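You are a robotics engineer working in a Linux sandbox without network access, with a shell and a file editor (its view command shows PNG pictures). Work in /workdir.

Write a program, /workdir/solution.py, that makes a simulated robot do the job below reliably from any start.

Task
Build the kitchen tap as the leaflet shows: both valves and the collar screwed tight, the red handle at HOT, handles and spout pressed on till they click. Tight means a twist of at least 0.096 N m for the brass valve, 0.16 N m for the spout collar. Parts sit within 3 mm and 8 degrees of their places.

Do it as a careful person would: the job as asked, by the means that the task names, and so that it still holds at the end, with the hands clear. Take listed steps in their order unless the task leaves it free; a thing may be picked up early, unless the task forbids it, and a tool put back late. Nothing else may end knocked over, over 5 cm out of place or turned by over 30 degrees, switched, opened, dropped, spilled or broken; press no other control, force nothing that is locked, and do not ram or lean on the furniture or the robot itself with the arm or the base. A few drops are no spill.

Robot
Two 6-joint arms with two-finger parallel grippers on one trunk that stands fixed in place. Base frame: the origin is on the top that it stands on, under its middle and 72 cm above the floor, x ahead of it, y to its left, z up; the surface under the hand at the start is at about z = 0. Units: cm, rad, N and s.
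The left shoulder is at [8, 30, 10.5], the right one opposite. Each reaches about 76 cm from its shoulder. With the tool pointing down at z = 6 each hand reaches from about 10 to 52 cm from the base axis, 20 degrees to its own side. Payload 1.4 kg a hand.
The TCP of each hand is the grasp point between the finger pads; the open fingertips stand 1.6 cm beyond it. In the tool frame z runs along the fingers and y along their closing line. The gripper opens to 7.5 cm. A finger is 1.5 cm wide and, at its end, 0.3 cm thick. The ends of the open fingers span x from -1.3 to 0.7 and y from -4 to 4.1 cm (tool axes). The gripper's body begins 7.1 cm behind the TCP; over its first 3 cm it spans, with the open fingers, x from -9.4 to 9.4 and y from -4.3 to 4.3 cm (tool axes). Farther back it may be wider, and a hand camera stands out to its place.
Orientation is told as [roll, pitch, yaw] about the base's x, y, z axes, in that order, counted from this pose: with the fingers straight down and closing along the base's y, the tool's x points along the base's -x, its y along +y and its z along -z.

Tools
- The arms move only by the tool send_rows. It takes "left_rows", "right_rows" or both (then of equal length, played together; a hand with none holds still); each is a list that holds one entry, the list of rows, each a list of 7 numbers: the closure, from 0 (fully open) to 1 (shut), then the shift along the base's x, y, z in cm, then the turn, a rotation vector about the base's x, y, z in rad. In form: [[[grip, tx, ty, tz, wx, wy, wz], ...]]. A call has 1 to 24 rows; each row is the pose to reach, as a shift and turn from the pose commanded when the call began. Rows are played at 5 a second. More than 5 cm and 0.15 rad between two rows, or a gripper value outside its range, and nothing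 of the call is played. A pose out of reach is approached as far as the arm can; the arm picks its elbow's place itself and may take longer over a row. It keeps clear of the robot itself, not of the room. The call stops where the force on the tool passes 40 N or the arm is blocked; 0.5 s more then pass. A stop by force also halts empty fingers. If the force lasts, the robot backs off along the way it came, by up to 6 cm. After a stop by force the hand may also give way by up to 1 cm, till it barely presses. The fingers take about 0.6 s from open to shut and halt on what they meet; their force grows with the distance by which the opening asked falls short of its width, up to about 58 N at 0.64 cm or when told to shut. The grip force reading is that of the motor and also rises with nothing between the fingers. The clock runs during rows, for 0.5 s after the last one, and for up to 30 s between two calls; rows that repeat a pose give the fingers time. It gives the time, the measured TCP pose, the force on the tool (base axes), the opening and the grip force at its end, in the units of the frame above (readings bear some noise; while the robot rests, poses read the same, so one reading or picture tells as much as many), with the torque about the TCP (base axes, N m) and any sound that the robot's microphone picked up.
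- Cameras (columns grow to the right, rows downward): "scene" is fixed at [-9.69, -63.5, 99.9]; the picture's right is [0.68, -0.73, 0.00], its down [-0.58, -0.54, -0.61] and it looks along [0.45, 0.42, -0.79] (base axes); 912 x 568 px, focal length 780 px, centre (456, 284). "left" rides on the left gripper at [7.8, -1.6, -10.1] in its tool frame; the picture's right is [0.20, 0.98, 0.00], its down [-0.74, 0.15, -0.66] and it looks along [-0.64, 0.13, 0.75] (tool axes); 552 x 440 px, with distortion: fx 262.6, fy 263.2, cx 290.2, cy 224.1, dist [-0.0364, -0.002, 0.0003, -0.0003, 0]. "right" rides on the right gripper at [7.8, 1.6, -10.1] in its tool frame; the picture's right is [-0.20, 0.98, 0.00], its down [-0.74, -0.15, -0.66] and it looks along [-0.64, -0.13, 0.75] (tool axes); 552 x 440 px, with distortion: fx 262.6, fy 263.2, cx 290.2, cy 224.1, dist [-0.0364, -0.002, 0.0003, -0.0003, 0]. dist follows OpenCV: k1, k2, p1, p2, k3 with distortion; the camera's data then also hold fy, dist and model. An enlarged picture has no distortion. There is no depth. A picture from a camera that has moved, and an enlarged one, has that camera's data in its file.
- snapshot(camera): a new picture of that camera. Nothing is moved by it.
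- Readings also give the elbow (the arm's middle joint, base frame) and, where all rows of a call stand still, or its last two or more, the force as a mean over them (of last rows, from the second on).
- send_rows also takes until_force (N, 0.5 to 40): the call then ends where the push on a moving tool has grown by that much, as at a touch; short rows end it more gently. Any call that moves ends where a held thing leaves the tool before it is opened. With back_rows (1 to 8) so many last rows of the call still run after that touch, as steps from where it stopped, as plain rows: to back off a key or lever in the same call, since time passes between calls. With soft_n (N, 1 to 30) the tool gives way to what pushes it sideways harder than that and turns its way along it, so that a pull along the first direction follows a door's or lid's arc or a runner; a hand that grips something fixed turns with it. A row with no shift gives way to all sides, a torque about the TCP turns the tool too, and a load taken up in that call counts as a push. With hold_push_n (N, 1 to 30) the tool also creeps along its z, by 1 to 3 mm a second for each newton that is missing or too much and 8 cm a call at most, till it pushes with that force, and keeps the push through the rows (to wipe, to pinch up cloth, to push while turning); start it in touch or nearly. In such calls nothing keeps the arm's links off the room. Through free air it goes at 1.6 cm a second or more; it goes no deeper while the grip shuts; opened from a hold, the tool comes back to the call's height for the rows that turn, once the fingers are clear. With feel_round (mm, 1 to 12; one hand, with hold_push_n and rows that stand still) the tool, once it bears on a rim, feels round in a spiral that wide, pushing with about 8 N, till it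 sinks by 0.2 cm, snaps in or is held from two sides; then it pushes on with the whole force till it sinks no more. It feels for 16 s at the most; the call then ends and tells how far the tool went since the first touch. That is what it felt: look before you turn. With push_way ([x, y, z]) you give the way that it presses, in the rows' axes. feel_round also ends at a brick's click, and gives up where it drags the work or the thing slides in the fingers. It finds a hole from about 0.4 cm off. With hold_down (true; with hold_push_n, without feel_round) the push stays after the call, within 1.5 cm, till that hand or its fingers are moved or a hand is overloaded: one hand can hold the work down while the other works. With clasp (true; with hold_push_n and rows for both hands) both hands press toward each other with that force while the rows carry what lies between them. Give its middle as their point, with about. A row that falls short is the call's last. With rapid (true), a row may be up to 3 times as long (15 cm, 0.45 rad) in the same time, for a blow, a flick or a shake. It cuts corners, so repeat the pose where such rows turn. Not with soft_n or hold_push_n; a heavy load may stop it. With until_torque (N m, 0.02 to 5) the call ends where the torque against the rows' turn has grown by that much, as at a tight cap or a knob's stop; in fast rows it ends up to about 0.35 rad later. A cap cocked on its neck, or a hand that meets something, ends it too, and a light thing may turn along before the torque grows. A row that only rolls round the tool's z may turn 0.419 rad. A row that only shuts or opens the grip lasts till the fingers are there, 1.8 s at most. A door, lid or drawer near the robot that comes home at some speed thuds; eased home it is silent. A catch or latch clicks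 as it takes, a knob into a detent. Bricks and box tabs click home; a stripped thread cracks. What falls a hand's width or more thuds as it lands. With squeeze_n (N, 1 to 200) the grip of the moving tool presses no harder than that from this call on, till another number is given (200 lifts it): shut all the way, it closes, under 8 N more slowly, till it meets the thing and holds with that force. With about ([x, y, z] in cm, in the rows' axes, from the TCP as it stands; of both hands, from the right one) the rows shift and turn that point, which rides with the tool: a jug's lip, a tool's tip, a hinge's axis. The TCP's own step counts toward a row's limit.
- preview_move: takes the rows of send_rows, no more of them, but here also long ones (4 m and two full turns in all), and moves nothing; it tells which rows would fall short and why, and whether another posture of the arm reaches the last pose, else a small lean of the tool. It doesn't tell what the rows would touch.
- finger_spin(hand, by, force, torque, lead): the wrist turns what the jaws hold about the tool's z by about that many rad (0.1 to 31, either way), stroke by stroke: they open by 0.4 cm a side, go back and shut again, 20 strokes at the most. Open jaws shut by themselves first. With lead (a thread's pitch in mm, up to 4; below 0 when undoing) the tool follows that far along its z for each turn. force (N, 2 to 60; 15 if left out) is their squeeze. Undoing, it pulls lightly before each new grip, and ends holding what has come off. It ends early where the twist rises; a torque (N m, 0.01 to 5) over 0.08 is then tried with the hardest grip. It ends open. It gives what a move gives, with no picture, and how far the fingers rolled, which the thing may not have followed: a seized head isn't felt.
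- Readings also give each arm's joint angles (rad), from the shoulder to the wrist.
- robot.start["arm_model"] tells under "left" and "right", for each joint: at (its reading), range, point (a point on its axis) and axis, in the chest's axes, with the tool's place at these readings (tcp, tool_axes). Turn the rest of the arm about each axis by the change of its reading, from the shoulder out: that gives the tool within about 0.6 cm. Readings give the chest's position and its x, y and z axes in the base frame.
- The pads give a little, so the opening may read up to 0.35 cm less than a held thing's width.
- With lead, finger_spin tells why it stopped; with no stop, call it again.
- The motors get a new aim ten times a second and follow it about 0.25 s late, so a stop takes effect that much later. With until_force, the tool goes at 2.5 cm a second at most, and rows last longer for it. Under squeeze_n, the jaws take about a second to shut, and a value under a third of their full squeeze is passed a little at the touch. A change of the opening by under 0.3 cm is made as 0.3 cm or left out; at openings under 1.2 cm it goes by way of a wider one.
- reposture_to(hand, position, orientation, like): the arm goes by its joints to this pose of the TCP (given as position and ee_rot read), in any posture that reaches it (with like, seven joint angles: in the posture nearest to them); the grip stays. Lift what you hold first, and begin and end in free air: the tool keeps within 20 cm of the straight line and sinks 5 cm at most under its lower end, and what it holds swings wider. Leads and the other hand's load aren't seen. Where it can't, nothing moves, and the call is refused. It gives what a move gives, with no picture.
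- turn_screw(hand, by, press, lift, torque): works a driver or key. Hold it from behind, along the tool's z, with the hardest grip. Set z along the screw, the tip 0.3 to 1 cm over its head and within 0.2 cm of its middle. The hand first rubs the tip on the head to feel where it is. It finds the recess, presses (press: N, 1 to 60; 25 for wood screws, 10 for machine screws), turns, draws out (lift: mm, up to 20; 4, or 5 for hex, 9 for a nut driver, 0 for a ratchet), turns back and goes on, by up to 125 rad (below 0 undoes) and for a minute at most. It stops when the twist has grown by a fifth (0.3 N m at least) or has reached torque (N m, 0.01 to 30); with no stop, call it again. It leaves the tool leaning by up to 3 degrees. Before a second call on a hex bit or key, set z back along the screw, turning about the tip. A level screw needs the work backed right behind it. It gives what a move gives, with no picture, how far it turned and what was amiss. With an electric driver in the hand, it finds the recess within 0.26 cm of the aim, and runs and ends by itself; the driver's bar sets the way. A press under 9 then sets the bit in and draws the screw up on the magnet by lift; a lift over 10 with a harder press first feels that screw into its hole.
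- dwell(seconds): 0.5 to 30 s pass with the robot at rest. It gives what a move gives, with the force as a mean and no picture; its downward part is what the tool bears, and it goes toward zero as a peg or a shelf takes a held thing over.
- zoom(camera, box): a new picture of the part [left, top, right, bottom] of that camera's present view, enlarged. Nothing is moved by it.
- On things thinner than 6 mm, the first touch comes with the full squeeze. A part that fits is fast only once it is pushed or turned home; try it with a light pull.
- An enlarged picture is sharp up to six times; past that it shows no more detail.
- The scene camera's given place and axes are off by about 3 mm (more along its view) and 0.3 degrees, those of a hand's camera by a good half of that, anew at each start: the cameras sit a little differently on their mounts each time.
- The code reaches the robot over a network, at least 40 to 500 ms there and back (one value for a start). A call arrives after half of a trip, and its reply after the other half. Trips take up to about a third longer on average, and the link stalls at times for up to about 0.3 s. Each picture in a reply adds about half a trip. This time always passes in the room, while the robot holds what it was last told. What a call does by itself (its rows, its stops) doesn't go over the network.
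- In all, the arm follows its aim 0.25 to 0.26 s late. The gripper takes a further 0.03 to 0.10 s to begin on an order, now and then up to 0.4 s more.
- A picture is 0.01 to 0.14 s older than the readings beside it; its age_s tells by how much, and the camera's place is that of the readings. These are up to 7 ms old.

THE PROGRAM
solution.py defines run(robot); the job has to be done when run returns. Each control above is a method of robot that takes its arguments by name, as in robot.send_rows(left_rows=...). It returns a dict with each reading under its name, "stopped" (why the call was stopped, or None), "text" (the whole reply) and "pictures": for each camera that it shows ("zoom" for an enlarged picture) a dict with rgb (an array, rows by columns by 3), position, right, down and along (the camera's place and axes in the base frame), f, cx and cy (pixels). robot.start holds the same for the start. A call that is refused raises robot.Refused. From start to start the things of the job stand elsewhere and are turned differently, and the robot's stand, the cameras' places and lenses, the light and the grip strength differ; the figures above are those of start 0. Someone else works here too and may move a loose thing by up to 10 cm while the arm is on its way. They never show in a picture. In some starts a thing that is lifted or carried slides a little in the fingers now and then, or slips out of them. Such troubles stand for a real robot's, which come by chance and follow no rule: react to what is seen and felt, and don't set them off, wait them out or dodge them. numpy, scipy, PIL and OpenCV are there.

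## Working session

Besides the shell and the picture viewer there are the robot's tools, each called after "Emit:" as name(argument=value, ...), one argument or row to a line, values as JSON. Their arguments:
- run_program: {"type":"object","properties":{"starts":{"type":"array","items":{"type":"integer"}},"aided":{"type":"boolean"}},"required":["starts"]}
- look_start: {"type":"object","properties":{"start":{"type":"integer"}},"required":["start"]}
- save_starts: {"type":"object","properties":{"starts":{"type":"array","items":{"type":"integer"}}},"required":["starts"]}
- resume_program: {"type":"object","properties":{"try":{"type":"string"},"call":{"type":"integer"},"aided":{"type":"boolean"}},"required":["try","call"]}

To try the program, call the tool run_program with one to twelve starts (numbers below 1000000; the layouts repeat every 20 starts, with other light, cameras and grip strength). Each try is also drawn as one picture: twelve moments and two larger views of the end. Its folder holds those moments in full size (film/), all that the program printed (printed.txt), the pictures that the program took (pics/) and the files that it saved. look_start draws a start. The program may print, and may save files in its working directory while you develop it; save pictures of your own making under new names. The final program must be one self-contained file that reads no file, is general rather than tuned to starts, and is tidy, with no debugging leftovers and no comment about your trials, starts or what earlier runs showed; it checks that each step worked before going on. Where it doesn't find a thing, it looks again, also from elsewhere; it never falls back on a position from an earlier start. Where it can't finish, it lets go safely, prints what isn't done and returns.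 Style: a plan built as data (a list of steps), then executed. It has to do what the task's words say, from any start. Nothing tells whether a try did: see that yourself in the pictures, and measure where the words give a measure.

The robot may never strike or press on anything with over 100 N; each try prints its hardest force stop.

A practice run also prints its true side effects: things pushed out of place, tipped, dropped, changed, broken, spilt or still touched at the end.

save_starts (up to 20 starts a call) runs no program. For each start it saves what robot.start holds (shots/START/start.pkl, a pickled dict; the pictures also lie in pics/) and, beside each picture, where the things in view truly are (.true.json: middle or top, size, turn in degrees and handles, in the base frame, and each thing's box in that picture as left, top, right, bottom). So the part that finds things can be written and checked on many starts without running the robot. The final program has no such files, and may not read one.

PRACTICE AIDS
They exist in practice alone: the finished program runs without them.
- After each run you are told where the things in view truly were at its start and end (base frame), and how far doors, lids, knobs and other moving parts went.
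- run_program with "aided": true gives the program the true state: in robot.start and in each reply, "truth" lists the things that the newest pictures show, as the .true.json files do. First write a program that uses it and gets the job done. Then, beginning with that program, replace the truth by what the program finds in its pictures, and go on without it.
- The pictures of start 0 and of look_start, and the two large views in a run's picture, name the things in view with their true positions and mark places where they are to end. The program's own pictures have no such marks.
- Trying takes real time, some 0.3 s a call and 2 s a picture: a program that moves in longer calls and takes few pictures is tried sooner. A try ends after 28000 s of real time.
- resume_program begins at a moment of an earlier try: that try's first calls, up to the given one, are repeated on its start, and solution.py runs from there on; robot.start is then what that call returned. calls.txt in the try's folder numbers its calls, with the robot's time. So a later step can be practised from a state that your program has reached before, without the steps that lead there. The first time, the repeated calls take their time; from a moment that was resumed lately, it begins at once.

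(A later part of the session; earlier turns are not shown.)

```bash
cd /workdir && cat src/50_bench.py
```

```text
# ---------------------------------------------------------------- the parts

@dataclass(frozen=True)
class Handling:
    """What a kind of part looks like, how it is held, and the heights of its foot on the tap."""
    colour: str  # None for bare metal and white
    period: float  # it looks the same after this turn
    width: float  # between the fingers
    height: float
    depth: float  # the fingertips reach this far past its top
    squeeze: float
    mouth: float  # here it meets the first thing on its way down
    let_go: float  # here it comes to rest
    home: float  # here it ends
    likeness: float = 0.4  # what fits its outline less than this is something else

    @property
    def slack(self):
        """If it stops this far short of its rest, it has still entered its socket."""
        return float(np.clip(0.3 * (self.mouth - self.let_go), 0.25, 0.5))


ROUND = 1 * DEG
HANDLING = {
    "valve": Handling("brass", 60 * DEG, HEX_FLATS, 5.4, 2.75, 25, BOSS, 8.15, 7.4),
    "shroud": Handling(None, ROUND, 4.0, 1.8, 1.2, 20, 12.8, BOSS, BOSS),
    "red handle": Handling("red", ROUND, 4.1, 3.05, 2.05, 25, 12.8, 11.65, 11.45),
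    "blue handle": Handling("blue", ROUND, 4.1, 3.05, 2.05, 25, 12.8, 11.65, 11.45),
    "limiter": Handling("orange", ROUND, 2.2, 1.2, 0.55, 15, NIPPLE, NIPPLE - 0.5, DECK, 0.52),
    "bush": Handling(None, ROUND, 2.3, 2.8, 1.1, 15, NIPPLE, NIPPLE - 0.4, 8.4),
    "collar": Handling(None, ROUND, 3.8, 2.2, 1.4, 25, 11.2, 9.95, SHOULDER),
    "spout": Handling("brass", 360 * DEG, 2.0, 21.5, 1.9, 200, 11.6, 9.25, 8.6),
}
SPOUT_LYING = frame([[0, 0, 1], [1, 0, 0], [0, 1, 0]], (0, 0, BOARD + 2.2))  # on its cradles


@dataclass(eq=False)
class Part:
    kind: str
    pose: np.ndarray  # where it stands, or stood before it was taken
    socket: str = None  # where it has been put
    done: bool = False

    @property
    def shape(self):
        return SHAPES[self.kind]

    @property
    def how(self):
        return HANDLING[self.kind]

    @property
    def middle(self):
        return carry(self.pose, self.shape.middle)

    @property
    def watch_from(self):
        return 24 if self.kind == "spout" else 19


def ready_poses(kind):
    """The shape by which a kind of part is found, and the ways in which it may lie ready."""
    if kind == "spout":
        return SPOUT_FOOT, [upright(0, 0, 0, yaw * DEG) @ SPOUT_LYING for yaw in range(0, 360, 15)]
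    return SHAPES[kind], [upright(0, 0, BOARD, yaw * DEG) for yaw in ((0, 20, 40) if kind == "valve" else (0,))]


def fit_standing(views, part, lean, shift, others):
    """Fits a part that stands free near its known pose. Gives its pose, or None."""
    step, count = {"valve": (20 * DEG, 1), "spout": (4 * DEG, 6)}.get(part.kind, (lean, 0))
    starts = [turned(part.pose, k * step * UP, part.middle) for k in sorted(range(-count, count + 1), key=abs)]
    pose, score = fit(views, part.shape, part.pose, np.array([lean, lean, step]), shift, others=others, starts=starts)
    if score < 0.38 or contrast(views[0], part.shape, pose, others) < 0.08:
        return None
    twist = yaw_of(inv(part.pose) @ pose)
    return pose @ upright(0, 0, 0, wrap(twist, part.how.period) - twist)


# ---------------------------------------------------------------- knowing what stands where

# distance from the arm's foot, bearing towards the other arm (degrees), height, tilt (degrees)
LOOKOUTS = [(22, 45, 22, 24), (18, 10, 18, 5), (18, 60, 18, 5), (36, 28, 24, 22), (18, -45, 18, 5), (32, 0, 22, 18)]
FAR_LOOKOUT = (22, 45, 22, 36)


class Bench:
    """Keeps track of the tap, the parts and the hands, and moves the hands among them."""

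    def __init__(self, robot):
        self.hands = [Hand(robot, "left"), Hand(robot, "right")]
        self.tap = None
        self.parts = []

    def other(self, hand):
        return self.hands[hand is self.hands[0]]

    def nearest_hand(self, point):
        return min(self.hands, key=lambda hand: norm(point[:2] - hand.arm.base))

    def seat(self, socket, height, yaw=0.0):
        return self.tap @ upright(0, SOCKETS[socket], height, yaw)

    def assembly(self):
        """The shape of the tap as far as it is built."""
        shape = TAP
        for part in self.parts:
            if part.done and part.kind != "limiter":
                shape = shape.joined(part.shape, inv(self.tap) @ part.pose)
        return shape

    def placed(self, parts):
        held = {hand.part: hand.load for hand in self.hands if hand.part}
        return [(part.shape, held.get(part, part.pose)) for part in parts]

    def things(self, but=None):
        """The shapes and poses of all that is known."""
        return [(TAP, self.tap)] * (self.tap is not None) + self.placed(p for p in self.parts if p is not but)

    # -- travelling

    def gap(self, points, but=None):
        """The least distance of the points from all that is known."""
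        feet = [(ARM_FOOT, upright(*hand.arm.base, 0)) for hand in self.hands]
        gaps = [shape.gap(carry(inv(at), points)) for shape, at in self.things(but) + feet]
        return min(*gaps, points[:, 2].min() - BOARD + 1.0)

    def clearance(self, pose, width, but=None):
        return self.gap(carry(pose, gripper_points(width)), but)

    def strain(self, hand, poses, width, part):
        """How ill these poses suit a hand: near the ends of its joints, or near things other than the part."""
        return (40 * max(0, 0.1 - min(map(hand.margin, poses))) +
                3 * max(0, 1.5 - min(self.clearance(pose, width, part) for pose in poses)))

    def route(self, hand, goal, points):
        """The lowest way up, across and down to the goal on which the points (tool frame) stay clear."""
        def room(poses):
            return min(self.gap(carry(pose, points), hand.part) for pose in poses)

        line = [between(hand.pose, goal, share) for share in np.linspace(0, 1, 13)]
        for top in np.arange(min(hand.pose[2, 3], goal[2, 3]), 42):
            across = [raised(pose, max(0, top - pose[2, 3])) for pose in line]
            if room(across[1:-1]) > 2.5 or top > 30:
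                across = [hand.within_reach(pose) for pose in across]
                if room(across[1:-1]) > min(2.0, (44 - top) / 4):
                    up = [hand.within_reach(between(hand.pose, across[0], share)) for share in (0.33, 0.67)]
                    return up + across
        raise Trouble(f"there is no free way for the {hand.side} hand")

    def travel(self, hand, goal, width=None):
        points = gripper_points(max(hand.width, width or 0))
        if hand.part:
            points = np.vstack([points, carry(hand.hold, hand.part.shape.rims())])
        for _ in range(3):
            if hand.glide(*self.route(hand, goal, points), pace=3.0) or norm(hand.pose[:2, 3] - goal[:2, 3]) < 3:
                hand.glide(goal, pace=1.5, width=width)
                return
        raise Trouble(f"the {hand.side} hand does not get to its goal")

    def park(self, hand):
        side = np.sign(hand.arm.base[1])
        goal = frame(tool_axes(side * 25 * DEG, 20 * DEG), (*hand.arm.base + (20, side * 9), 20))
        if norm(hand.pose[:3, 3] - goal[:3, 3]) > 4:
            self.travel(hand, goal, OPEN)

    def go_to_lookout(self, hand, distance, inward, height, tilt):
        """Takes the hand's camera to a place with a wide view, if there is room."""
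        bearing = -np.sign(hand.arm.base[1]) * inward * DEG
        place = hand.arm.base + distance * np.array([np.cos(bearing), np.sin(bearing)])
        goal = hand.within_reach(frame(tool_axes(bearing, tilt * DEG), (*place, height)))
        room = self.clearance(goal, OPEN) > 2.5
        if room and norm(hand.pose[:3, 3] - goal[:3, 3]) > 3:
            self.travel(hand, goal, OPEN)
        return room

    # -- where the hands truly are

    def look(self, hand, box):
        view, other = hand.look(box), self.other(hand)
        view.strangers.append((other.pose, other.width))
        return view

    def anchor(self, hand, box, turn, shift):
        """Finds out where the hand truly is, from the tap in its picture. Gives that view, or None."""
        view, shape = self.look(hand, box), self.assembly()
        others = self.placed(part for part in self.parts if not part.done)
        if len(view.outline(shape, self.tap, others)[0]) < 80:
            return None
        pose, score = fit([view], shape, self.tap, turn, shift, hand.pose[:3, 3], others)
        if score < 0.52:  # it may be farther off than was thought
            middle = carry(self.tap, shape.middle)
            sight = unit(middle - view.eye)
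            starts = [shifted(turned(self.tap, roll * DEG * sight, middle), depth * sight)
                      for roll, depth in product((0, -4, 4, -8, 8), (0, -1.2, 1.2))]
            farther, better = fit([view], shape, self.tap, 4 * DEG, 1.0, hand.pose[:3, 3], others, starts)
            if better > score + 0.04:
                pose, score = farther, better
        if score < 0.43:
            return None
        hand.correct(self.tap @ inv(pose), [view])
        return view

    def get_bearings(self, hand, box=MEDIUM, turn=2.5 * DEG, shift=0.5):
        """Like anchor, but it tries again with a wider look."""
        view = self.anchor(hand, box, turn, shift)
        if not view and self.anchor(hand, WIDE, 4 * DEG, 0.8):
            view = self.anchor(hand, box, 1.5 * DEG, 0.3)
        hand.lost = not view
        if hand.lost:
            raise Trouble(f"the {hand.side} camera does not find the tap")
        return view

    def watch(self, watcher, point, distance=19):
        """Brings a free hand's camera to look at a point on the tap from the side."""
        toward = unit(np.r_[watcher.arm.base - point[:2], 0]) @ rot(np.sign(watcher.arm.base[1]) * 20 * DEG * UP)
        axes = tool_axes(np.arctan2(-toward[1], -toward[0]), 34 * DEG)
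        self.travel(watcher, watcher.within_reach(frame(axes, point + distance * toward + 12 * UP)), OPEN)
        self.get_bearings(watcher, watcher.box_round(point, 15.0), 3 * DEG)

    # -- finding the tap and the parts

    def face_tap(self, hand):
        """Has the hand watch its own end of the tap."""
        ends = [self.seat(socket, BOSS + 3)[:3, 3] for socket in SOCKETS]
        self.watch(hand, min(ends, key=lambda end: norm(end[:2] - hand.arm.base)))

    def hunt_tap(self, hand):
        """Looks for the tap from one place after another."""
        shape = self.assembly()
        for place in [FAR_LOOKOUT] + LOOKOUTS:
            if self.go_to_lookout(hand, *place):
                pose, score = max((spot_tap(self.look(hand, box), shape) for box in TILES), key=lambda found: found[1])
                if score > 0.48:
                    if self.tap is None:
                        self.tap = turned(pose, swing(pose[:3, 2], UP), hand.pose[:3, 3])
                        self.tap[2, 3] = 0.0
                    hand.correct(self.tap @ inv(pose))
                    return
        raise Trouble(f"the {hand.side} camera finds no tap body")

    def find_tap(self):
        """Finds the tap, the yardstick for both hands, and sets it where their readings agree best."""
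        for hand in self.hands:
            if hand.lost:
                self.hunt_tap(hand)
            self.face_tap(hand)
        read, true = (np.array([getattr(hand, name)[:3, 3] for hand in self.hands]) * (1, 1, 0) for name in ("read", "pose"))
        change = turned(frame(place=(read - true).mean(0)), swing(true[0] - true[1], read[0] - read[1]), read.mean(0))
        self.tap = change @ self.tap
        for hand in self.hands:
            hand.correct(change)
        for part in self.parts:
            part.pose = change @ part.pose

    def search(self, kinds):
        """Looks round from one place after another till there is a part for each of these kinds."""
        for place, hand in product(LOOKOUTS, self.hands):
            if not Counter(kinds) - Counter(part.kind for part in self.parts):
                break
            if self.go_to_lookout(hand, *place):
                self.scan(hand)

    def scan(self, hand):
        """Takes in the loose parts that this hand's camera sees on its side of the bench."""
        def is_new(point):
            own, far = (norm(point[:2] - h.arm.base) for h in (hand, self.other(hand)))
            known = [carry(part.pose, ready_poses(part.kind)[0].middle) for part in self.parts]
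            return own < far + 8 and all(norm((point - other)[:2]) > 2.2 for other in known)

        wide = self.anchor(hand, WIDE, 3 * DEG, 0.6) or self.look(hand, WIDE)
        others, hints, seen = self.things(), [], []
        for view, (kind, how) in product([self.look(hand, box) for box in TILES], HANDLING.items()):
            shape, rests = ready_poses(kind)
            hints += [(kind, pose, carry(pose, shape.middle)) for pose in spot(view, shape, rests, how.colour, others)]
        for _, _, place in hints:
            if is_new(place) and all(norm(place - other) > 2.2 for other in seen):
                seen.append(place)
                guesses = [(kind, pose) for kind, pose, near in hints if norm(near - place) <= 2.2]
                part = self.identify(self.look(hand, hand.box_round(place, 5.0)), wide, place, guesses, others)
                if part and is_new(carry(part.pose, ready_poses(part.kind)[0].middle)):
                    self.parts.append(part)

    def identify(self, view, wide, place, guesses, others):
        """The part that best explains a close view of a place, or None."""
        options = [(0.0, None)]
        for kind, how in HANDLING.items():
            shape, rests = ready_poses(kind)
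            height = carry(rests[0], shape.middle)[2]
            starts = [pose for name, pose in guesses if name == kind]
            if kind != "spout":
                starts += [put_on_level(view, shape, shifted(rest, place - carry(rest, shape.middle)), height) for rest in rests]
            colours = (how.colour, None) if how.colour == "blue" else (how.colour,)  # glare can wash the blue out
            if starts and any(has_colour(view, shape, starts[0], colour) for colour in colours):
                pose, score = fit([view], shape, starts[0], np.array([2, 2, 20]) * DEG, 0.5, others=others, starts=starts)
                clear = contrast(view, shape, pose, others)
                merit = (score + clear - 0.5) * len(view.outline(shape, pose, others)[0]) ** 0.5
                pose = levelled(put_on_level(view, shape, pose, height), rests[0], shape.middle)
                if kind == "spout":
                    pose = self.spout_from_foot(wide, pose, others)
                if score > how.likeness and clear > 0.15 and pose is not None:
                    options.append((merit, Part(kind, pose)))
        return max(options, key=lambda option: option[0])[1]

    @staticmethod
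    def spout_from_foot(view, foot, others):
        """The pose of the lying spout, whose bend may run to either side of its foot, or None."""
        poses = [turned(foot @ upright(0, 0, 0, flip), yaw * DEG * UP, foot[:3, 3])
                 for flip in (0, np.pi) for yaw in range(-8, 9, 2)]
        glints, pose = max(((contrast(view, SPOUT_GLINTS, pose, others), pose) for pose in poses), key=lambda o: o[0])
        return pose if glints > 0.28 else None

    # -- measuring a part

    def sight(self, hand, part, lean, shift):
        """The pose at which a standing part is seen, or None."""
        view = self.look(hand, hand.box_round(part.middle, part.shape.size + 3 * max(0, shift - 0.3)))
        return fit_standing([view], part, lean, shift, self.things(part))

    def locate(self, hand, part, lean=1.5 * DEG, shift=0.3):
        """Finds a loose part anew. As it rests on the level, it also tells the hand's height and lean."""
        pose = self.sight(hand, part, lean, shift)
        if pose is None:
            raise Trouble(f"the {part.kind} is not where it was")
        part.pose = levelled(pose, part.pose, part.shape.middle)
        hand.correct(part.pose @ inv(pose))

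    def follow(self, hand, part):
        """Finds how high a part stands in its socket and how it is turned. Gives its height over home."""
        pose = self.sight(hand, part, 1.0 * DEG, 0.25)
        if pose is None:
            raise Trouble(f"the {part.kind} is not seen in its socket")
        seen = carry(pose, part.shape.middle) - part.shape.middle
        part.pose = self.seat(part.socket, seen[2], yaw_of(inv(self.tap) @ pose))
        hand.correct(frame(place=part.pose[:3, 3] - seen))
        return seen[2] - part.how.home

    def fit_hold(self, hand, views):
        """Measures how the part sits in the fingers, where it may have slid."""
        part = hand.part
        if not hand.holding:
            raise Trouble(f"the {part.kind} is not in the fingers")
        pivot, others = hand.pose[:3, 3], self.things(part)
        pose, score = fit(views, part.shape, hand.load, 1.5 * DEG, 0.2, pivot, others)
        starts = [turned(hand.load, a * DEG * hand.pose[:3, 1], pivot) for a in (0, -8, 8)]
        slid, better = fit(views, part.shape, hand.load, 6 * DEG, 0.5, pivot, others, starts)
        if better > score + 0.06:
            pose, score = slid, better
        if score < 0.3:
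            raise Trouble(f"the {part.kind} sits amiss in the fingers")
        hand.hold = inv(hand.pose) @ pose

    def check_hold(self, hand):
        self.fit_hold(hand, [self.look(hand, WIDE if hand.part.kind == "spout" else CLOSE)])

    def cross_check(self, hand):
        """Measures the held part against the tap with both cameras; one alone misjudges its distance."""
        watcher, tall = self.other(hand), hand.part.kind == "spout"
        own = self.get_bearings(hand, WIDE if tall else MEDIUM, 2 * DEG, 0.4)
        box = watcher.box_round(hand.load[:3, 3] + (6 if tall else -1) * UP, 20 if tall else 7.5)
        self.fit_hold(hand, [self.get_bearings(watcher, box, 0.3 * DEG, 0.2), own])
```

```bash
cd /workdir && cat src/60_job.py src/70_plan.py
```

```text
# ---------------------------------------------------------------- building

def grasp_on(part, yaw, tilt):
    """The hand's pose for holding a standing part from above, as near this heading as its flats allow."""
    yaw += wrap(yaw_of(part.pose) + 30 * DEG - yaw, part.how.period)
    axes = tool_axes(yaw, tilt)
    tips = rot(yaw * UP) @ (0.5 * np.sin(tilt), 0, part.how.height - part.how.depth + 0.7 * np.sin(tilt))
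    return frame(axes, part.pose[:3, 3] + tips - TIP * axes[:, 2])


def spout_grasp(height, heading, tilt):
    """The hand's pose, in the spout's frame, for holding it by its stem from the side."""
    axes = tool_axes(heading * DEG, tilt * DEG)
    return frame(axes, height * UP - (TIP - 0.9) * axes[:, 2])


class Job(Bench):
    """The skills that the plan is made of."""

    # -- choosing a grasp

    def best_grasp(self, hand, part, lift, tilt, width):
        """The least strain with which the part can be held where it stands and higher up, and that grasp."""
        bearing = hand.arm.bearing(part.pose[:3, 3])
        best = np.inf, None
        for aside in sorted(range(-75, 76, 15), key=abs):
            grasp = grasp_on(part, bearing + aside * DEG, tilt)
            cost = abs(wrap(yaw_of(grasp) - bearing)) / (90 * DEG)
            if cost < best[0]:
                cost += self.strain(hand, [grasp, raised(grasp, lift)], width, part)
                best = min(best, (cost, grasp), key=lambda option: option[0])
        return best

    def plan_carry(self, part, socket):
        """The hand, its grasp in the part's frame, and the part's turn at the socket."""
        how, options = part.how, []
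        if part.kind == "spout":  # held across its bend, it can only go in swivelled to one side
            for hand, side in product(self.hands, (1, -1)):
                grasp, yaw = spout_grasp(6.7, -80 * side, 76), 65 * side * DEG
                poses = [part.pose @ grasp, self.seat(socket, how.let_go, yaw) @ grasp]
                options.append((self.strain(hand, poses, how.width + 1.4, part), hand, grasp, yaw))
        else:
            for hand in self.hands:
                for tilt in np.arange(12, 50, 4) * DEG:
                    cost, pick = self.best_grasp(hand, part, how.depth + 1.5, tilt, how.width + 2.2)
                    there = Part(part.kind, self.seat(socket, how.let_go))
                    more, place = self.best_grasp(hand, there, how.mouth + 1 - how.let_go, tilt, how.width + 1.4)
                    grasp = inv(part.pose) @ pick
                    yaw = yaw_of(inv(self.tap) @ place @ inv(grasp))
                    options.append((cost + more + tilt / (15 * DEG), hand, grasp, yaw))
                    if cost + more < 0.4:
                        break
        return min(options, key=lambda option: option[0])[1:]

    # -- taking and putting

    def take(self, hand, part, grasp):
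        how = part.how
        self.park(self.other(hand))
        self.travel(hand, backed(part.pose @ grasp, how.depth + 2.8), how.width + 2.2)
        self.locate(hand, part, 3 * DEG, 1.3)
        hand.settle(backed(part.pose @ grasp, how.depth + 0.9), FINGERTIPS, 0.25, 0.5)
        self.locate(hand, part)
        hand.nudge(backed(part.pose @ grasp, 0.7), 0.3)
        for _ in range(2):
            self.locate(hand, part)
            hand.settle(part.pose @ grasp, FINGERTIPS, 0.08, 0.1)
        hand.part, hand.hold, hand.error_at_source = part, inv(hand.pose) @ part.pose, (hand.twist, hand.shift)
        hand.grip(how.squeeze)
        self.check_hold(hand)
        hand.nudge(raised(hand.pose, 3.0))
        self.check_hold(hand)

    def line_up(self, hand, goal):
        """Brings the held part to a pose over its socket."""
        for attempt in range(7):
            self.cross_check(hand)
            miss = goal[:3, 3] - hand.load[:3, 3]
            if norm(miss[:2]) < 0.08 + 0.02 * attempt and abs(miss[2]) < 0.6 and lean_of(hand.load) < 1.8 * DEG:
                return
            hand.settle(goal @ inv(hand.hold), hand.hold[:3, 3], 0.06, 0.55)
        if norm(miss[:2]) > 0.3:
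            raise Trouble(f"the {hand.part.kind} does not line up with its socket")

    def lower(self, hand, goal):
        """Lets the held part down to the goal. Gives how far above it the part came to a stop."""
        free, radius = hand.lag[2], 0.0
        for _ in range(40):
            miss = goal[:3, 3] - hand.load[:3, 3]
            if miss[2] > -0.08:
                break
            if hand.lag[2] > free - 1.1:
                aside = np.clip(0.7 * miss[:2], -0.1, 0.1) * (radius == 0)
                hand.nudge(shifted(hand.pose, (*aside, max(miss[2] - 0.08, -0.4))), 0.12)
            elif -miss[2] > hand.part.how.slack and radius < 0.7:  # it stands on a rim
                radius = max(0.25, radius + 0.12)
                hand.circle(radius)
            else:
                break
        return -miss[2]

    def release(self, hand):
        """Opens the fingers round a part that rests."""
        hand.relax()
        hand.spread(hand.part.how.width + 1.4)
        hand.part = hand.hold = None

    def withdraw(self, hand, part):
        if part.kind == "spout":
            hand.nudge(backed(hand.pose, 4.0), 1.0)
            away = backed(hand.pose, 3.0)
            hand.glide(turned(away, 25 * DEG * away[:3, 1], carry(away, FINGERTIPS)), pace=1.0)
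        else:
            hand.nudge(backed(hand.pose, part.how.depth + 1.8), 1.0)

    def put(self, part, socket):
        """Takes a loose part and sets it into a socket."""
        how = part.how
        hand, grasp, yaw = self.plan_carry(part, socket)
        self.take(hand, part, grasp)
        above, rest = self.seat(socket, how.mouth + 0.8, yaw), self.seat(socket, how.let_go, yaw)
        self.travel(hand, raised(above, 2.0) @ inv(hand.hold))
        self.watch(self.other(hand), above[:3, 3], part.watch_from)
        for _ in range(4):
            self.line_up(hand, above)
            if self.lower(hand, rest) < how.slack:
                break
            hand.relax()
            hand.nudge(raised(hand.pose, above[2, 3] + 0.4 - hand.load[2, 3]), 0.3)
        else:
            raise Trouble(f"the {part.kind} does not enter its socket")
        part.pose, part.socket = self.seat(socket, hand.load[2, 3], yaw_of(inv(self.tap) @ hand.load)), socket
        self.release(hand)
        if part.kind != "limiter" and self.follow(hand, part) + how.home > how.let_go + how.slack + 0.1:
            raise Trouble(f"the {part.kind} stands too high in its socket")
        self.withdraw(hand, part)

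    def approach(self, hand, part, pose, width):
        """Brings a hand to a part in its socket and looks how that stands."""
        self.park(self.other(hand))
        self.travel(hand, pose, width)
        self.get_bearings(hand)
        return self.follow(hand, part)

    # -- screwing

    def screw(self, part, pitch, twist):
        """Turns the part home stroke by stroke, and then on till the wrist gives by this twist."""
        hand, tilt, width = self.nearest_hand(part.middle), 15 * DEG, part.how.width + 1.7
        bearing = hand.arm.bearing(part.middle)
        self.approach(hand, part, backed(grasp_on(part, bearing, tilt), part.how.depth + 1.8), width)
        hand.settle(backed(grasp_on(part, bearing, tilt), part.how.depth + 0.6), FINGERTIPS, 0.2, 0.5)
        hand.settle(backed(grasp_on(part, bearing, tilt), 0.5), FINGERTIPS, 0.2, 0.3)
        jams = 0
        for stroke in range(30):
            if stroke % 3 == 0:
                self.follow(hand, part)
            first = grasp_on(part, bearing + 52 * DEG, tilt)
            back = wrap(yaw_of(first) - bearing) - wrap(yaw_of(hand.pose) - bearing)
            hand.play([hand.aim_for(turned(first, -a * UP, part.middle)) for a in np.linspace(back, 0, 17)[1:]])
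            hand.settle(first, FINGERTIPS, 0.15, 0.15)
            hand.grip(part.how.squeeze)
            if hand.width < part.how.width - 0.5:
                raise Trouble(f"the {part.kind} is not between the fingers")
            axis = carry(hand.aim @ inv(hand.pose), part.middle)
            rows = [raised(turned(hand.aim, -a * UP, axis), -pitch * a / (2 * np.pi)) for a in np.arange(1, 17) * 7.5 * DEG]
            before = yaw_of(hand.pose)
            stopped = "torque" in (hand.send(rows, until_torque=0.15) or "")
            tight = stopped and part.pose[2, 3] < part.how.home + 0.35 and self.tighten(hand, axis, twist)
            angle = wrap(before - yaw_of(hand.pose))
            part.pose = raised(turned(part.pose, -angle * UP, part.middle), -pitch * angle / (2 * np.pi))
            hand.spread(width)
            if stopped:
                hand.relax()
                self.get_bearings(hand, MEDIUM, 1.5 * DEG, 0.3)
                if self.follow(hand, part) < 0.2 and tight:
                    self.withdraw(hand, part)
                    return
                jams += 1
                if jams > 4:
                    break
        raise Trouble(f"the {part.kind} does not screw home")

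    @staticmethod
    def tighten(hand, axis, twist):
        hand.grip(200)
        for _ in range(30):
            hand.play([turned(hand.aim, -1.0 * DEG * UP, axis)])
            if -hand.lag[3] > twist:
                return True
        return False

    # -- pressing

    def press(self, part, point, dip, clicks):
        """Presses the part home with a point (tool x) of the shut fingertips, which dip so far into it."""
        hand, how, point = self.nearest_hand(part.middle), part.how, np.array([point, 0, TIP])
        axes = tool_axes(hand.arm.bearing(part.middle), 20 * DEG)

        def over(height):
            return frame(axes, part.pose[:3, 3] + (how.height + height) * UP - axes @ point)

        self.approach(hand, part, over(2.5), 0)
        for most in (28, 38, 48):
            hand.settle(over(0.8), point, 0.15, 0.3)
            self.follow(hand, part)
            hand.settle(over(0.5), point, 0.08, 0.3)
            hand.nudge(over(0.1 - dip), 0.2)
            base = over(0.5 * (how.home - part.pose[2, 3]) - dip)
            for force in range(most % 5 + 5, most + 1, 5):
                if self.clicked or hand.force[2] > 34:
                    break
                hand.push(base, force)
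            hand.glide(base, pace=1.0)
            part.pose = self.seat(part.socket, how.home + 0.1)
            hand.glide(over(2.5), pace=0.8)
            self.get_bearings(hand, MEDIUM, 1.5 * DEG, 0.3)
            if self.follow(hand, part) < 0.2 and (self.clicked or not clicks):
                return
        raise Trouble(f"the {part.kind} does not press home")

    @property
    def clicked(self):
        return any(hand.clicked for hand in self.hands)

    def swivel_and_press(self, part):
        """Turns the spout to the front while it is still loose, and presses it in there."""
        how, front = part.how, self.seat(part.socket, part.pose[2, 3])
        grasps = [spout_grasp(8.0, side * heading, 80) for heading in (55, 60, 50, 65) for side in (-1, 1)]
        hand, grasp = min(product(self.hands, grasps),
                          key=lambda o: self.strain(o[0], [part.pose @ o[1], front @ o[1]], how.width + 1.6, part))
        share = max(np.linspace(0, 1, 11),
                    key=lambda s: min(0.1, hand.margin(backed(between(part.pose, front, s) @ grasp, 7))))
        watcher = self.other(hand)
        self.park(watcher)
        self.travel(hand, backed(between(part.pose, front, share) @ grasp, 7), how.width + 2.2)
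        self.watch(watcher, front[:3, 3] + 3 * UP, part.watch_from)
        self.follow(watcher, part)
        for back in (3.0, 0.0):
            self.get_bearings(hand, WIDE)
            hand.settle(backed(between(part.pose, front, share) @ grasp, back), FINGERTIPS, 0.2, 0.4)
        hand.play([hand.aim_for(between(part.pose, front, s) @ grasp) for s in np.linspace(share, 0, 6)])
        self.get_bearings(hand, WIDE)
        hand.settle(part.pose @ grasp, FINGERTIPS, 0.12, 0.3)
        hand.part, hand.hold = part, inv(hand.pose) @ part.pose
        hand.grip(how.squeeze)
        self.cross_check(hand)
        height = hand.load[2, 3]

        def holding_at(yaw):
            return self.seat(part.socket, height, yaw) @ inv(hand.hold)

        force, aim, tries = -2.5, 0.0, 0
        hand.play([hand.arm.pushing(hand.as_read(holding_at(yaw)), -force * UP)
                   for yaw in np.linspace(yaw_of(inv(self.tap) @ hand.load), 0, 20)[1:]])
        while not self.clicked and force < 46 and hand.force[2] < 34:
            self.cross_check(hand)
            miss = yaw_of(inv(self.tap) @ hand.load)
            aim, tries = np.clip(aim - 0.8 * miss, -8 * DEG, 8 * DEG), tries + 1
            if abs(miss) < 0.7 * DEG or tries > 3:
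                if abs(miss) > 5 * DEG:
                    raise Trouble("the spout does not swivel to the front")
                force, tries = force + 5, 0
            hand.push(holding_at(aim), force)
        part.pose = self.seat(part.socket, hand.load[2, 3], yaw_of(inv(self.tap) @ hand.load))
        self.release(hand)
        self.withdraw(hand, part)
        self.get_bearings(hand, WIDE)
        if self.follow(hand, part) > 0.3 or not self.clicked:
            raise Trouble("the spout does not click home")

    # -- parts that only drop into place

    def check_seated(self, part):
        if part.pose[2, 3] > part.how.home + 0.25:
            self.press(part, 0.55, 0.0, False)

    def peek(self, part):
        """Looks down the middle socket. Gives the share of the sunk limiter's face that shows its colour."""
        hand = self.nearest_hand(part.middle)
        bearing = hand.arm.bearing(part.middle)
        self.park(self.other(hand))
        place = self.seat(part.socket, 17)[:3, 3] + rot(bearing * UP) @ (4, 0, 0)
        self.travel(hand, hand.within_reach(frame(tool_axes(bearing, 12 * DEG), place)), OPEN)
        self.get_bearings(hand, WIDE)
        face = self.seat(part.socket, part.how.home + part.how.height)
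        view = self.look(hand, hand.box_round(face[:3, 3], 4.0))
        points = carry(face, [(x, y, 0) for x, y in product(np.linspace(-0.9, 0.9, 19), repeat=2) if np.hypot(x, y) < 0.9])
        x, y = np.round(view.pixels(points[view.shows(points, [(TAP, self.tap)])])).astype(int).T
        return painted(view, part.how.colour)[y, x].sum() / (len(x) + 5)

    def check_sunk(self, part):
        if self.peek(part) < 0.15:
            raise Trouble("the limiter is not seen in its socket")

    # -- doing a step, and getting out of trouble

    def prepare(self):
        for hand in self.hands:
            hand.find_fingers()
            hand.glide(hand.within_reach(shifted(hand.pose, 6 * unit(np.r_[hand.arm.base - hand.pose[:2, 3], 0]) + 9 * UP)))

    def perform(self, step, kinds):
        """Does what is left to do of a step; kinds are those of the whole plan."""
        if any(hand.lost for hand in self.hands):
            self.find_tap()
        part = next((p for p in self.parts if (p.kind, p.socket) == (step.kind, step.socket)), None)
        if part is None:
            if all(p.socket or p.kind != step.kind for p in self.parts):
                self.search(kinds)
            loose = [p for p in self.parts if p.kind == step.kind and not p.socket]
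            if not loose:
                raise Trouble(f"no {step.kind} is found")
            part = min(loose, key=lambda p: norm(p.middle - self.seat(step.socket, 0)[:3, 3]))
            for hand in self.hands:
                hand.clicked = False
            self.put(part, step.socket)
        step.finish(self, part, *step.settings)
        part.pose, part.done = self.seat(step.socket, part.how.home, yaw_of(inv(self.tap) @ part.pose)), True

    def put_back(self, hand):
        """Sets the held part down where it was taken."""
        hand.nudge(raised(hand.pose, 3.5))
        hand.twist, hand.shift = hand.error_at_source
        self.travel(hand, raised(hand.part.pose, 3.0) @ inv(hand.hold))
        hand.settle(raised(hand.part.pose, 2.0) @ inv(hand.hold), hand.hold[:3, 3], 0.06, 0.4)
        self.lower(hand, hand.part.pose)

    def free_hands(self):
        """Empties both hands without dropping anything, and takes them out of the way."""
        for hand in self.hands:
            hand.relax()
        for hand in sorted(self.hands, key=lambda hand: hand.part is not None):
            if hand.holding and not hand.part.socket:
                self.put_back(hand)
            if hand.part:
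                self.release(hand)
            elif hand.width > 1.0:
                hand.spread(hand.width + 1.2)
            if self.clearance(hand.pose, hand.width) < 3.0:
                hand.nudge(backed(hand.pose, 5.0), 1.0)
            self.park(hand)

    def review(self, step):
        """Forgets where the unfinished parts were, and looks whether the step's part stands in its socket."""
        how = HANDLING[step.kind]
        known = [part for part in self.parts if part.socket and not part.done]
        self.parts = [part for part in self.parts if part.done]
        self.find_tap()
        if step.kind == "limiter":
            part = Part(step.kind, self.seat(step.socket, how.home), step.socket)
            if self.peek(part) >= 0.15:
                self.parts.append(part)
            return
        for part in known:
            hand = self.nearest_hand(part.middle)
            self.parts.append(part)
            self.watch(hand, part.pose[:3, 3] + 2 * UP, part.watch_from)
            pose = self.sight(hand, part, 2 * DEG, 0.5)
            if pose is None:
                self.parts.remove(part)
            elif pose[2, 3] > how.let_go + how.slack + 0.1:
                part.pose, part.socket = levelled(pose, raised(part.pose, pose[2, 3] - part.pose[2, 3]), part.shape.middle), None


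# ---------------------------------------------------------------- the plan

@dataclass(frozen=True)
class Step:
    """One part is put into its socket and then finished by a skill with its settings."""
    kind: str
    socket: str
    finish: object
    settings: tuple = ()

    def __str__(self):
        return f"{self.kind} at {self.socket}"


PLAN = [
    Step("valve", "COLD", Job.screw, (0.18, 3.2 * DEG)),
    Step("valve", "HOT", Job.screw, (0.18, 3.2 * DEG)),
    Step("shroud", "HOT", Job.check_seated),
    Step("shroud", "COLD", Job.check_seated),
    Step("red handle", "HOT", Job.press, (0.55, 0.0, True)),
    Step("blue handle", "COLD", Job.press, (0.55, 0.0, True)),
    Step("limiter", "middle", Job.check_sunk),
    Step("bush", "middle", Job.press, (0.05, 1.0, False)),
    Step("collar", "middle", Job.screw, (0.15, 3.8 * DEG)),
    Step("spout", "middle", Job.swivel_and_press),
]
ATTEMPTS = 5


def execute(job, plan, troubles):
    """Works through the plan. Gives the steps that are not done."""
    kinds = [step.kind for step in plan]
    for index, step in enumerate(plan):
        for attempt in range(ATTEMPTS):
            try:
                if attempt:
                    job.free_hands()
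                    job.review(step)
                job.perform(step, kinds)
                break
            except troubles as trouble:
                print(f"{step}: {trouble}")
        else:
            return plan[index:]
    return []


def run(robot):
    job, troubles, left = Job(robot), (Trouble, robot.Refused), PLAN
    try:
        job.prepare()
        left = execute(job, PLAN, troubles)
        job.free_hands()
    except troubles as trouble:
        print(f"Stopped: {trouble}")
    print("Not done: " + "; ".join(map(str, left)) if left else "The tap is built.")
```

```bash
cd /workdir && cat dev/hooks.py mk.sh dev/pr.sh dev/f.sh dev/show.py; ls runs | tail -20; ls tmp | head -100
```

```text
# ================= development hooks (not part of the final program)
import pickle, time, traceback
np.set_printoptions(precision=2, suppress=True, linewidth=200)
DBG = dict(fits=[], calls=0, log=[], last=None, verbose=False, truth={}, depth=0, marks={})
_LOG = []
_print = print
def print(*a):
    t = ' '.join(map(str, a)); _LOG.append(t)
    if t.startswith(('!!!!', 'LEFT')): _print(t[:230])
def shape_name(s):
    if s.middle == TAP.middle: return 'tap'
    return 'foot' if s is SPOUT_FOOT else next((k for k, v in SHAPES.items() if v is s), 'other')
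class Spy:
    def __init__(s, robot): s._r = robot; s.start = robot.start; s.Refused = robot.Refused
    def __getattr__(s, name):
        f = getattr(s._r, name)
        def call(**kw):
            r = f(**kw); DBG['calls'] += 1; DBG['last'] = r
            for p in r.get('pictures', {}).values(): p['call'] = DBG['calls']
            DBG['log'].append((DBG['calls'], name, kw, {k: v for k, v in r.items() if k not in ('pictures',)}))
            extra = [l for l in r['text'].split('\n') if not l.startswith(('time_s', 'head pan', 'stops so far', 'left_', 'right_', 'chest', 'left joints', 'right joints'))] if name != 'zoom' else [l for l in r['text'].split('\n') if 'heard' in l]
            if extra or r.get('stopped'): print(f"   [{DBG['calls']}] {name}:", r.get('stopped'), extra)
            return r
        return call
_vinit = View.__init__
def _vi(self, picture, *a, **k):
    _vinit(self, picture, *a, **k); self.call = picture.get('call'); DBG['view'] = self
View.__init__ = _vi
_fit = fit
def fit(views, shape, guess, turn_spread, shift_spread, pivot=None, others=(), starts=None):
    pose, score = _fit(views, shape, guess, turn_spread, shift_spread, pivot, others, starts)
    c = contrast(views[0], shape, pose, others)
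    DBG['fits'].append(dict(views=[dict(call=v.call, f=v.focal, c=v.centre, camera=v.camera, tool=v.tool, width=v.width, strangers=v.strangers) for v in views],
        shape=shape_name(shape), guess=guess, turn=turn_spread, shift=shift_spread, pivot=pivot, others=[(shape_name(s), p) for s, p in others], starts=starts, pose=pose, score=score, contrast=c))
    m = shape.middle if pivot is None else carry(inv(guess), pivot)
    print(f"   fit#{len(DBG['fits'])-1} {[v.call for v in views]} {shape_name(shape)} {score:.2f} c{c:.2f} n{len(views[0].outline(shape, pose, others)[0])} d={carry(pose,m)-carry(guess,m)} rot={rotvec(pose@inv(guess))/DEG}")
    return pose, score
def plain(o, memo):
    if isinstance(o, Spy): return ('#robot',)
    if isinstance(o, Shape): return ('#shape', shape_name(o))
    if isinstance(o, View): return None
    if isinstance(o, dict): return {k: plain(v, memo) for k, v in o.items() if k not in ('pictures', 'truth')}
    if isinstance(o, (list, tuple)): return type(o)(plain(v, memo) for v in o)
    if type(o).__name__ in globals() and hasattr(o, '__dict__') and not callable(o):
        if id(o) in memo: return ('#ref', id(o))
        memo[id(o)] = 1
        return ('#obj', type(o).__name__, id(o), plain(o.__dict__, memo))
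    return o
def unplain(o, robot, memo):
    if isinstance(o, tuple) and o and isinstance(o[0], str) and o[0].startswith('#'):
        if o[0] == '#robot': return robot
        if o[0] == '#shape': return TAP if o[1] == 'tap' else SHAPES[o[1]]
        if o[0] == '#ref': return memo[o[1]]
        x = object.__new__(globals()[o[1]]); memo[o[2]] = x; x.__dict__.update(unplain(o[3], robot, memo)); return x
    if isinstance(o, dict): return {k: unplain(v, robot, memo) for k, v in o.items()}
    if isinstance(o, (list, tuple)): return type(o)(unplain(v, robot, memo) for v in o)
    return o
def checkpoint(name, state):
    while name in DBG['marks']: name += '+'
    DBG['marks'][name] = (DBG['calls'], pickle.dumps(plain(state, {}))); print(f"== mark {name} at call {DBG['calls']}")
def restored(robot):
    import base64
    if not RESUME: return None
    DBG['calls'] = RESUME[1]; DBG['last'] = robot.start
    return unplain(pickle.loads(base64.b64decode(RESUME[2])), robot, {})
def st(h, tag=''):
    print(f"[{DBG['calls']}] {tag} | {h.side[0]} tcp {h.pose[:3,3]} yaw {yaw_of(h.pose)/DEG:.1f} lag {h.aim[:3,3]-h.read[:3,3]} {rotvec(h.aim[:3,:3]@h.read[:3,:3].T)/DEG} F {h.force} w {h.width}")
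def dump():
    open('log.txt', 'w').write('\n'.join(_LOG) + '\n')
    pickle.dump(dict(fits=DBG['fits'], log=DBG['log'], marks=DBG['marks'], peeks=DBG.get('peeks')), open('dbg.pkl', 'wb'))
def truth(name):
    for _, _, _, r in DBG['log'][:-6:-1]:
        t = r.get('truth', [])
        t = [(x['centre'], x.get('yaw'), x.get('tilt')) for x in (t.get('things', []) if isinstance(t, dict) else t) if name in x['name']]
        if t: return t
    return []
def near(pose, kind):
    c = carry(pose, [0, 0, HANDLING[kind].height / 2]) if kind != 'spout' else carry(pose, [-6.45, 0, 10.75])
    ts = truth({'valve': 'brass', 'red handle': 'red tap', 'blue handle': 'blue tap', 'spout': 'swan'}.get(kind, kind))
    tap = truth('tap body')
    if tap and DBG.get('job') and DBG['job'].tap is not None and abs(tap[0][1] + 90) < .6:
        DBG['world'] = upright(*tap[0][0][:2], 0) @ inv(DBG['job'].tap)
    W = DBG.get('world', np.eye(4)); c = carry(W, c)
    s = f"{kind} est {c} lean {lean_of(pose)/DEG:.1f}" + (f" yaw {yaw_of(W @ pose)/DEG:.1f}" if kind == 'spout' else '')
    return s + (f" true {min(ts, key=lambda t: norm(t[0] - c))}" if ts else '')
def after(cls, name, report):
    old = getattr(cls, name); static = isinstance(cls.__dict__.get(name), staticmethod)
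    def new(*a, **k):
        r = old(*a, **k); report(r, *a, **k); return r
    setattr(cls, name, staticmethod(new) if static else new)
def _parts(job):
    for p in job.parts:
        if not p.done: print('   known', near(p.pose, p.kind))
after(Bench, 'find_tap', lambda r, j: print('tap', j.tap[:3, 3], yaw_of(j.tap) / DEG, [(h.shift, rotvec(h.twist) / DEG, h.mount_error) for h in j.hands]))
after(Bench, 'search', lambda r, j, k: _parts(j))
after(Bench, 'identify', lambda r, j, v, w, place, g, o: print('  identify', place, [k for k, _ in g], '->', r and r.kind))
after(Bench, 'spout_from_foot', lambda r, v, f, o: print('  glints', [round(max(contrast(v, SPOUT_GLINTS, turned(f @ upright(0, 0, 0, flip), yaw * DEG * UP, f[:3, 3]), o) for yaw in range(-8, 9, 2)), 2) for flip in (0, np.pi)]))
after(Bench, 'locate', lambda r, j, h, p, *a: st(h, ' locate ' + near(p.pose, p.kind)))
after(Bench, 'follow', lambda r, j, h, p: st(h, f' follow {r:.2f} ' + near(p.pose, p.kind)))
after(Bench, 'fit_hold', lambda r, j, h, v: st(h, f' hold{len(v)} foot {h.load[:3,3]} ' + near(h.load, h.part.kind)))
after(Job, 'plan_carry', lambda r, j, p, s: print('plan', p.kind, s, r[0].side, 'tilt', round(180 - lean_of(p.pose @ r[1]) / DEG), 'pick', round(yaw_of(p.pose @ r[1]) / DEG), 'place', round(yaw_of(j.seat(s, 0, r[2]) @ r[1]) / DEG)))
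after(Job, 'lower', lambda r, j, h, g: st(h, f'lowered short {r:.2f} {h.load[:2,3]-g[:2,3]}'))
after(Job, 'tighten', lambda r, h, a, t: st(h, f'tighten {r} T {DBG["last"][h.side + "_torque"]}'))
_peek = Job.peek
def _pk(j, p):
    r = _peek(j, p); v = DBG['view']; t = truth('limiter'); filled = bool(t) and t[0][0][2] > 7 and t[0][0][2] < 8.3
    DBG.setdefault('peeks', []).append(dict(call=v.call, f=v.focal, c=v.centre, camera=v.camera, tool=v.tool, width=v.width, tap=j.tap, filled=filled, share=r))
    print('peek', r, near(p.pose, p.kind)); return 1.0 * filled if t else r
Job.peek = _pk
after(Hand, 'circle', lambda r, h, a: st(h, f' circle {a:.2f} foot {h.load[:3,3]}'))
after(Bench, 'route', lambda r, j, h, g, p: print(f'   route {h.side[0]} {h.pose[:3,3].round()} -> {g[:3,3].round()} top {max(q[2,3] for q in r):.0f} gap {min(j.gap(carry(q, p), h.part) for q in r[3:-1]):.1f}') if max(q[2,3] for q in r) > 27 else None)
after(Hand, 'push', lambda r, h, p, f: st(h, f' push {f}'))
after(Job, 'put', lambda r, j, p, s: checkpoint(f'{sum(q.done for q in j.parts)}p', j))
_perform = Job.perform
def _perf(job, step, kinds):
    DBG['job'] = job; n = sum(q.done for q in job.parts); checkpoint(str(n), job); print('#### step', n, step)
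    try: _perform(job, step, kinds)
    except Exception as e:
        checkpoint(f'{n}x', job); print('!!!! trouble', repr(e), [f'{f.name}:{f.lineno}' for f in traceback.extract_tb(e.__traceback__) if f.name != 'new'][1:]); raise
Job.perform = _perf
def dev_run(robot, last=10, attempts=5, empty_peek=False):
    global ATTEMPTS
    ATTEMPTS = attempts; robot = Spy(robot); troubles = (Trouble, robot.Refused)
    try:
        job = restored(robot)
        if not job: job = Job(robot); job.prepare()
        DBG['job'] = job; first = sum(p.done for p in job.parts)
        kinds = [s.kind for s in PLAN]
        if empty_peek: job.find_tap(); job.peek(Part('limiter', job.seat('middle', DECK), 'middle'))
        perform = job.perform
        class Plan(list): pass
        Job.perform = lambda j, step, k: _perf(j, step, kinds)
        if RESUME and 'x' in RESUME[0]: job.free_hands(); job.review(PLAN[first])
        left = execute(job, PLAN[first:last], troubles)
        checkpoint('end', job)
        if last == 10: job.free_hands()
        print('LEFT', [str(s) for s in left])
    finally: dump()
#!/bin/bash
# mk.sh [run mark]
cd /workdir
python3 - "$@" <<'P' > tmp/resume.py
import sys,glob,pickle,base64
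if len(sys.argv)>1:
    d=sorted(glob.glob(f'runs/{sys.argv[1]}*'))[-1]; c,b=pickle.load(open(d+'/dbg.pkl','rb'))['marks'][sys.argv[2]]
    print('RESUME =',(sys.argv[2],c,base64.b64encode(b).decode())); print('resume',d,'call',c,file=sys.stderr)
else: print('RESUME = None')
P
cat src/*.py tmp/resume.py dev/hooks.py body.py > solution.py; python3 -m py_compile solution.py && date
#!/bin/bash
# pr.sh run [grep -v pattern] [width]
cat /workdir/runs/$1*/log.txt | grep -v "${2:-zzzz}" | sed 's/ lag \(\[[^]]*\]\) \[[^]]*\]/ lag \1/; s/  */ /g; s/\[ /[/g; s/ \]/]/g' | cut -c1-${3:-200}
#!/bin/bash
sed 's/true (\[\([^]]*\)\], /true \1 (/; s/send_rows: //; s/foot \[[^]]*\]//' | grep -v "route\|stops so far'\]\|stops so far: .'\]\|head pan" | cut -c1-${1:-150}
import sys,glob,pickle,json,os
sys.path.insert(0,'/workdir/dev')
from mont import mont
for f in sorted(glob.glob('/workdir/src/*.py')): exec(open(f).read())
np.set_printoptions(precision=2,suppress=True,linewidth=200)
def rundir(k): return sorted(glob.glob(f'/workdir/runs/{k}*'))[-1] if k!='last' else sorted(glob.glob('/workdir/runs/*/dbg.pkl'))[-1][:-8]
def shp(n): return TAP if n=='tap' else SHAPES.get(n)
def loadrun(k):
    d=rundir(k);return d,pickle.load(open(d+'/dbg.pkl','rb'))
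def offset(d,D):
    if 'off' not in D:
        z=[c for c,n,_,_ in D['log'] if n=='zoom'];fs=sorted(glob.glob(d+'/pics/*_zoom.png'),key=lambda s:int(os.path.basename(s).split('_')[0]))
        D['off']=dict(zip(z,fs[-len(z):]))
    return D['off']
def rgbof(d,D,c): return cv2.cvtColor(cv2.imread(offset(d,D)[c]),cv2.COLOR_BGR2RGB)
def viewof(d,D,v):
    w=View(dict(rgb=rgbof(d,D,v['call']),f=v['f'],cx=v['c'][0]+.5,cy=v['c'][1]+.5),v['camera'],v['tool'],v['width']);w.call=v['call'];return w
def overlay(v,items,k=1.0,im=None):
    im=cv2.resize(v.rgb,None,fx=k,fy=k,interpolation=cv2.INTER_CUBIC) if im is None else im
    for (s,p,o),col in zip(items,[(0,255,0),(255,0,255),(0,255,255),(255,255,0)]*9):
        for u in v.outline(s,p,o)[1]: cv2.circle(im,tuple(np.round(((u+.5)*k-.5)*16).astype(int)),9,col,-1,cv2.LINE_AA,4)
    return im
def pic(d,D,c,k=1.0,ov=True):
    im=cv2.resize(rgbof(d,D,c),None,fx=k,fy=k,interpolation=cv2.INTER_CUBIC);n=0
    for f in D['fits']:
        for v in f['views']:
            if v['call']==c and shp(f['shape']) and ov:
                w=viewof(d,D,v)
                for u in w.outline(shp(f['shape']),f['pose'],[(shp(a),b) for a,b in f['others']])[1]: cv2.circle(im,tuple(np.round(((u+.5)*k-.5)*16).astype(int)),9,(0,255,0) if f['shape']=='tap' else (255,0,255),-1,cv2.LINE_AA,4)
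    return im
if __name__=='__main__':
    d,D=loadrun(sys.argv[1]);a=[x for x in sys.argv[2:] if x[0].isdigit()];o=dict(x.split('=') for x in sys.argv[2:] if '=' in x)
    cs=[int(x) for x in a] or sorted(offset(d,D))
    mont([pic(d,D,c,float(o.get('k',1)),o.get('ov','1')=='1') for c in cs],int(o.get('cols',3)),'/workdir/tmp/a.png',labels=cs)
022_start12
022_start4
022_start6
022_start9
023_start1
023_start4
024_start20
024_start21
024_start22
024_start23
024_start24
024_start25
024_start26
024_start27
024_start28
024_start29
024_start30
024_start31
025_start22
025_start24
a.png
all.py
an1.py
an2.py
an3.py
an4.py
an5.py
an6.py
an7.py
an8.py
b.png
ba.pkl
ba2.pkl
ba3.pkl
corr.pkl
j.py
leaf.png
o1.txt
o2.txt
p.py
parts.png
r1.pkl
r2.pkl
res.pkl
resume.py
sc0.png
sc12.png
sc16.png
sc4.png
sc8.png
src_v1
src_v2
src_v3
t.py
t10.py
t11.py
t12.py
t13.py
t14.py
t15.py
t16.py
t17.py
t18.py
t19.py
t2.py
t20.py
t21.py
t22.py
t23.py
t3.py
t30.py
t31.py
t4.py
t40.py
t41.py
t42.py
t43.py
t44.py
t45.py
t46.py
t47.py
t48.py
t5.py
t6.py
t7.py
t8.py
t9.py
taps.pkl
v.py
```

```bash
cd /workdir && cp -r src tmp/src_v4 && ls runs/024_start20 runs/024_start20/film | head -40; ls runs/024_start20/pics | wc -l; du -sh runs; df -h . | tail -1; cat dev/kin.py | head -50
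```

```text
runs/024_start20:
calls.txt
dbg.pkl
film
film.png
log.txt
pics
printed.txt
solution.py

runs/024_start20/film:
00_0s.png
01_59s.png
02_150s.png
03_214s.png
04_342s.png
05_532s.png
06_828s.png
07_1080s.png
08_1335s.png
09_1562s.png
10_1922s.png
11_2363s.png
568
2.4G	runs
/dev/vda        252G  3.9G   78G   5% /
import numpy as np, pickle
from scipy.spatial.transform import Rotation as Rot
from scipy.optimize import least_squares
DOWN=np.diag([-1.,1,-1])
class Arm:
    def __init__(s,m,chest):
        s.at=np.array(m['at']);s.rg=np.array(m['range']);s.pt=np.array(m['point'])+chest;s.ax=np.array(m['axis'])
        s.tcp=np.array(m['tcp'])+chest; s.R=np.array(m['tool_axes']).T
        s.idx=[0,1,3,4,5,6]
    def fk(s,q,full=False):
        R=np.eye(3);t=np.zeros(3);pts=[];axs=[]
        for i in s.idx:
            pts.append(R@s.pt[i]+t);axs.append(R@s.ax[i])
            Ri=Rot.from_rotvec(s.ax[i]/np.linalg.norm(s.ax[i])*(q[i]-s.at[i])).as_matrix()
            t=t+R@(s.pt[i]-Ri@s.pt[i]);R=R@Ri
        if full: return R@s.tcp+t,R@s.R,np.array(pts),np.array(axs)
        return R@s.tcp+t,R@s.R
    def ik(s,p,R,q0=None):
        q=(s.at if q0 is None else q0).copy()
        def f(x):
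            q[s.idx]=x;pp,RR=s.fk(q)
            return np.r_[pp-p,20*Rot.from_matrix(RR@R.T).as_rotvec()]
        r=least_squares(f,q[s.idx].copy())
        q[s.idx]=r.x
        marg=np.minimum(q-s.rg[:,0],s.rg[:,1]-q)[s.idx]
        return q,np.linalg.norm(r.fun),marg
def load(i=0):
    st=pickle.load(open(f'/workdir/shots/{i}/start.pkl','rb'))
    return {h:Arm(st['arm_model'][h],np.array([0,0,10.5])) for h in ['left','right']},st
if __name__=='__main__':
    A,st=load()
    a=A['left']
    print('max z for tool down vs radius')
    for r in range(14,58,4):
        out=[]
        for z in range(2,40,1):
            q,e,m=a.ik(np.array([6+r,30,z]),DOWN)
            if e<.01 and m.min()>0: out.append(z)
        print(r,out[0] if out else None,out[-1] if out else None)
    for h,p in [('left',[38,4.5,14]),('left',[38,-4,14]),('left',[38,-12.5,14]),('left',[38,-12.5,18]),('right',[38,4.5,14]),('right',[38,4.5,18]),('right',[38,-4,14]),('right',[38,-12.5,14])]:
        print(h,p,*[np.round(x,2) for x in A[h].ik(np.array(p),DOWN)])
```

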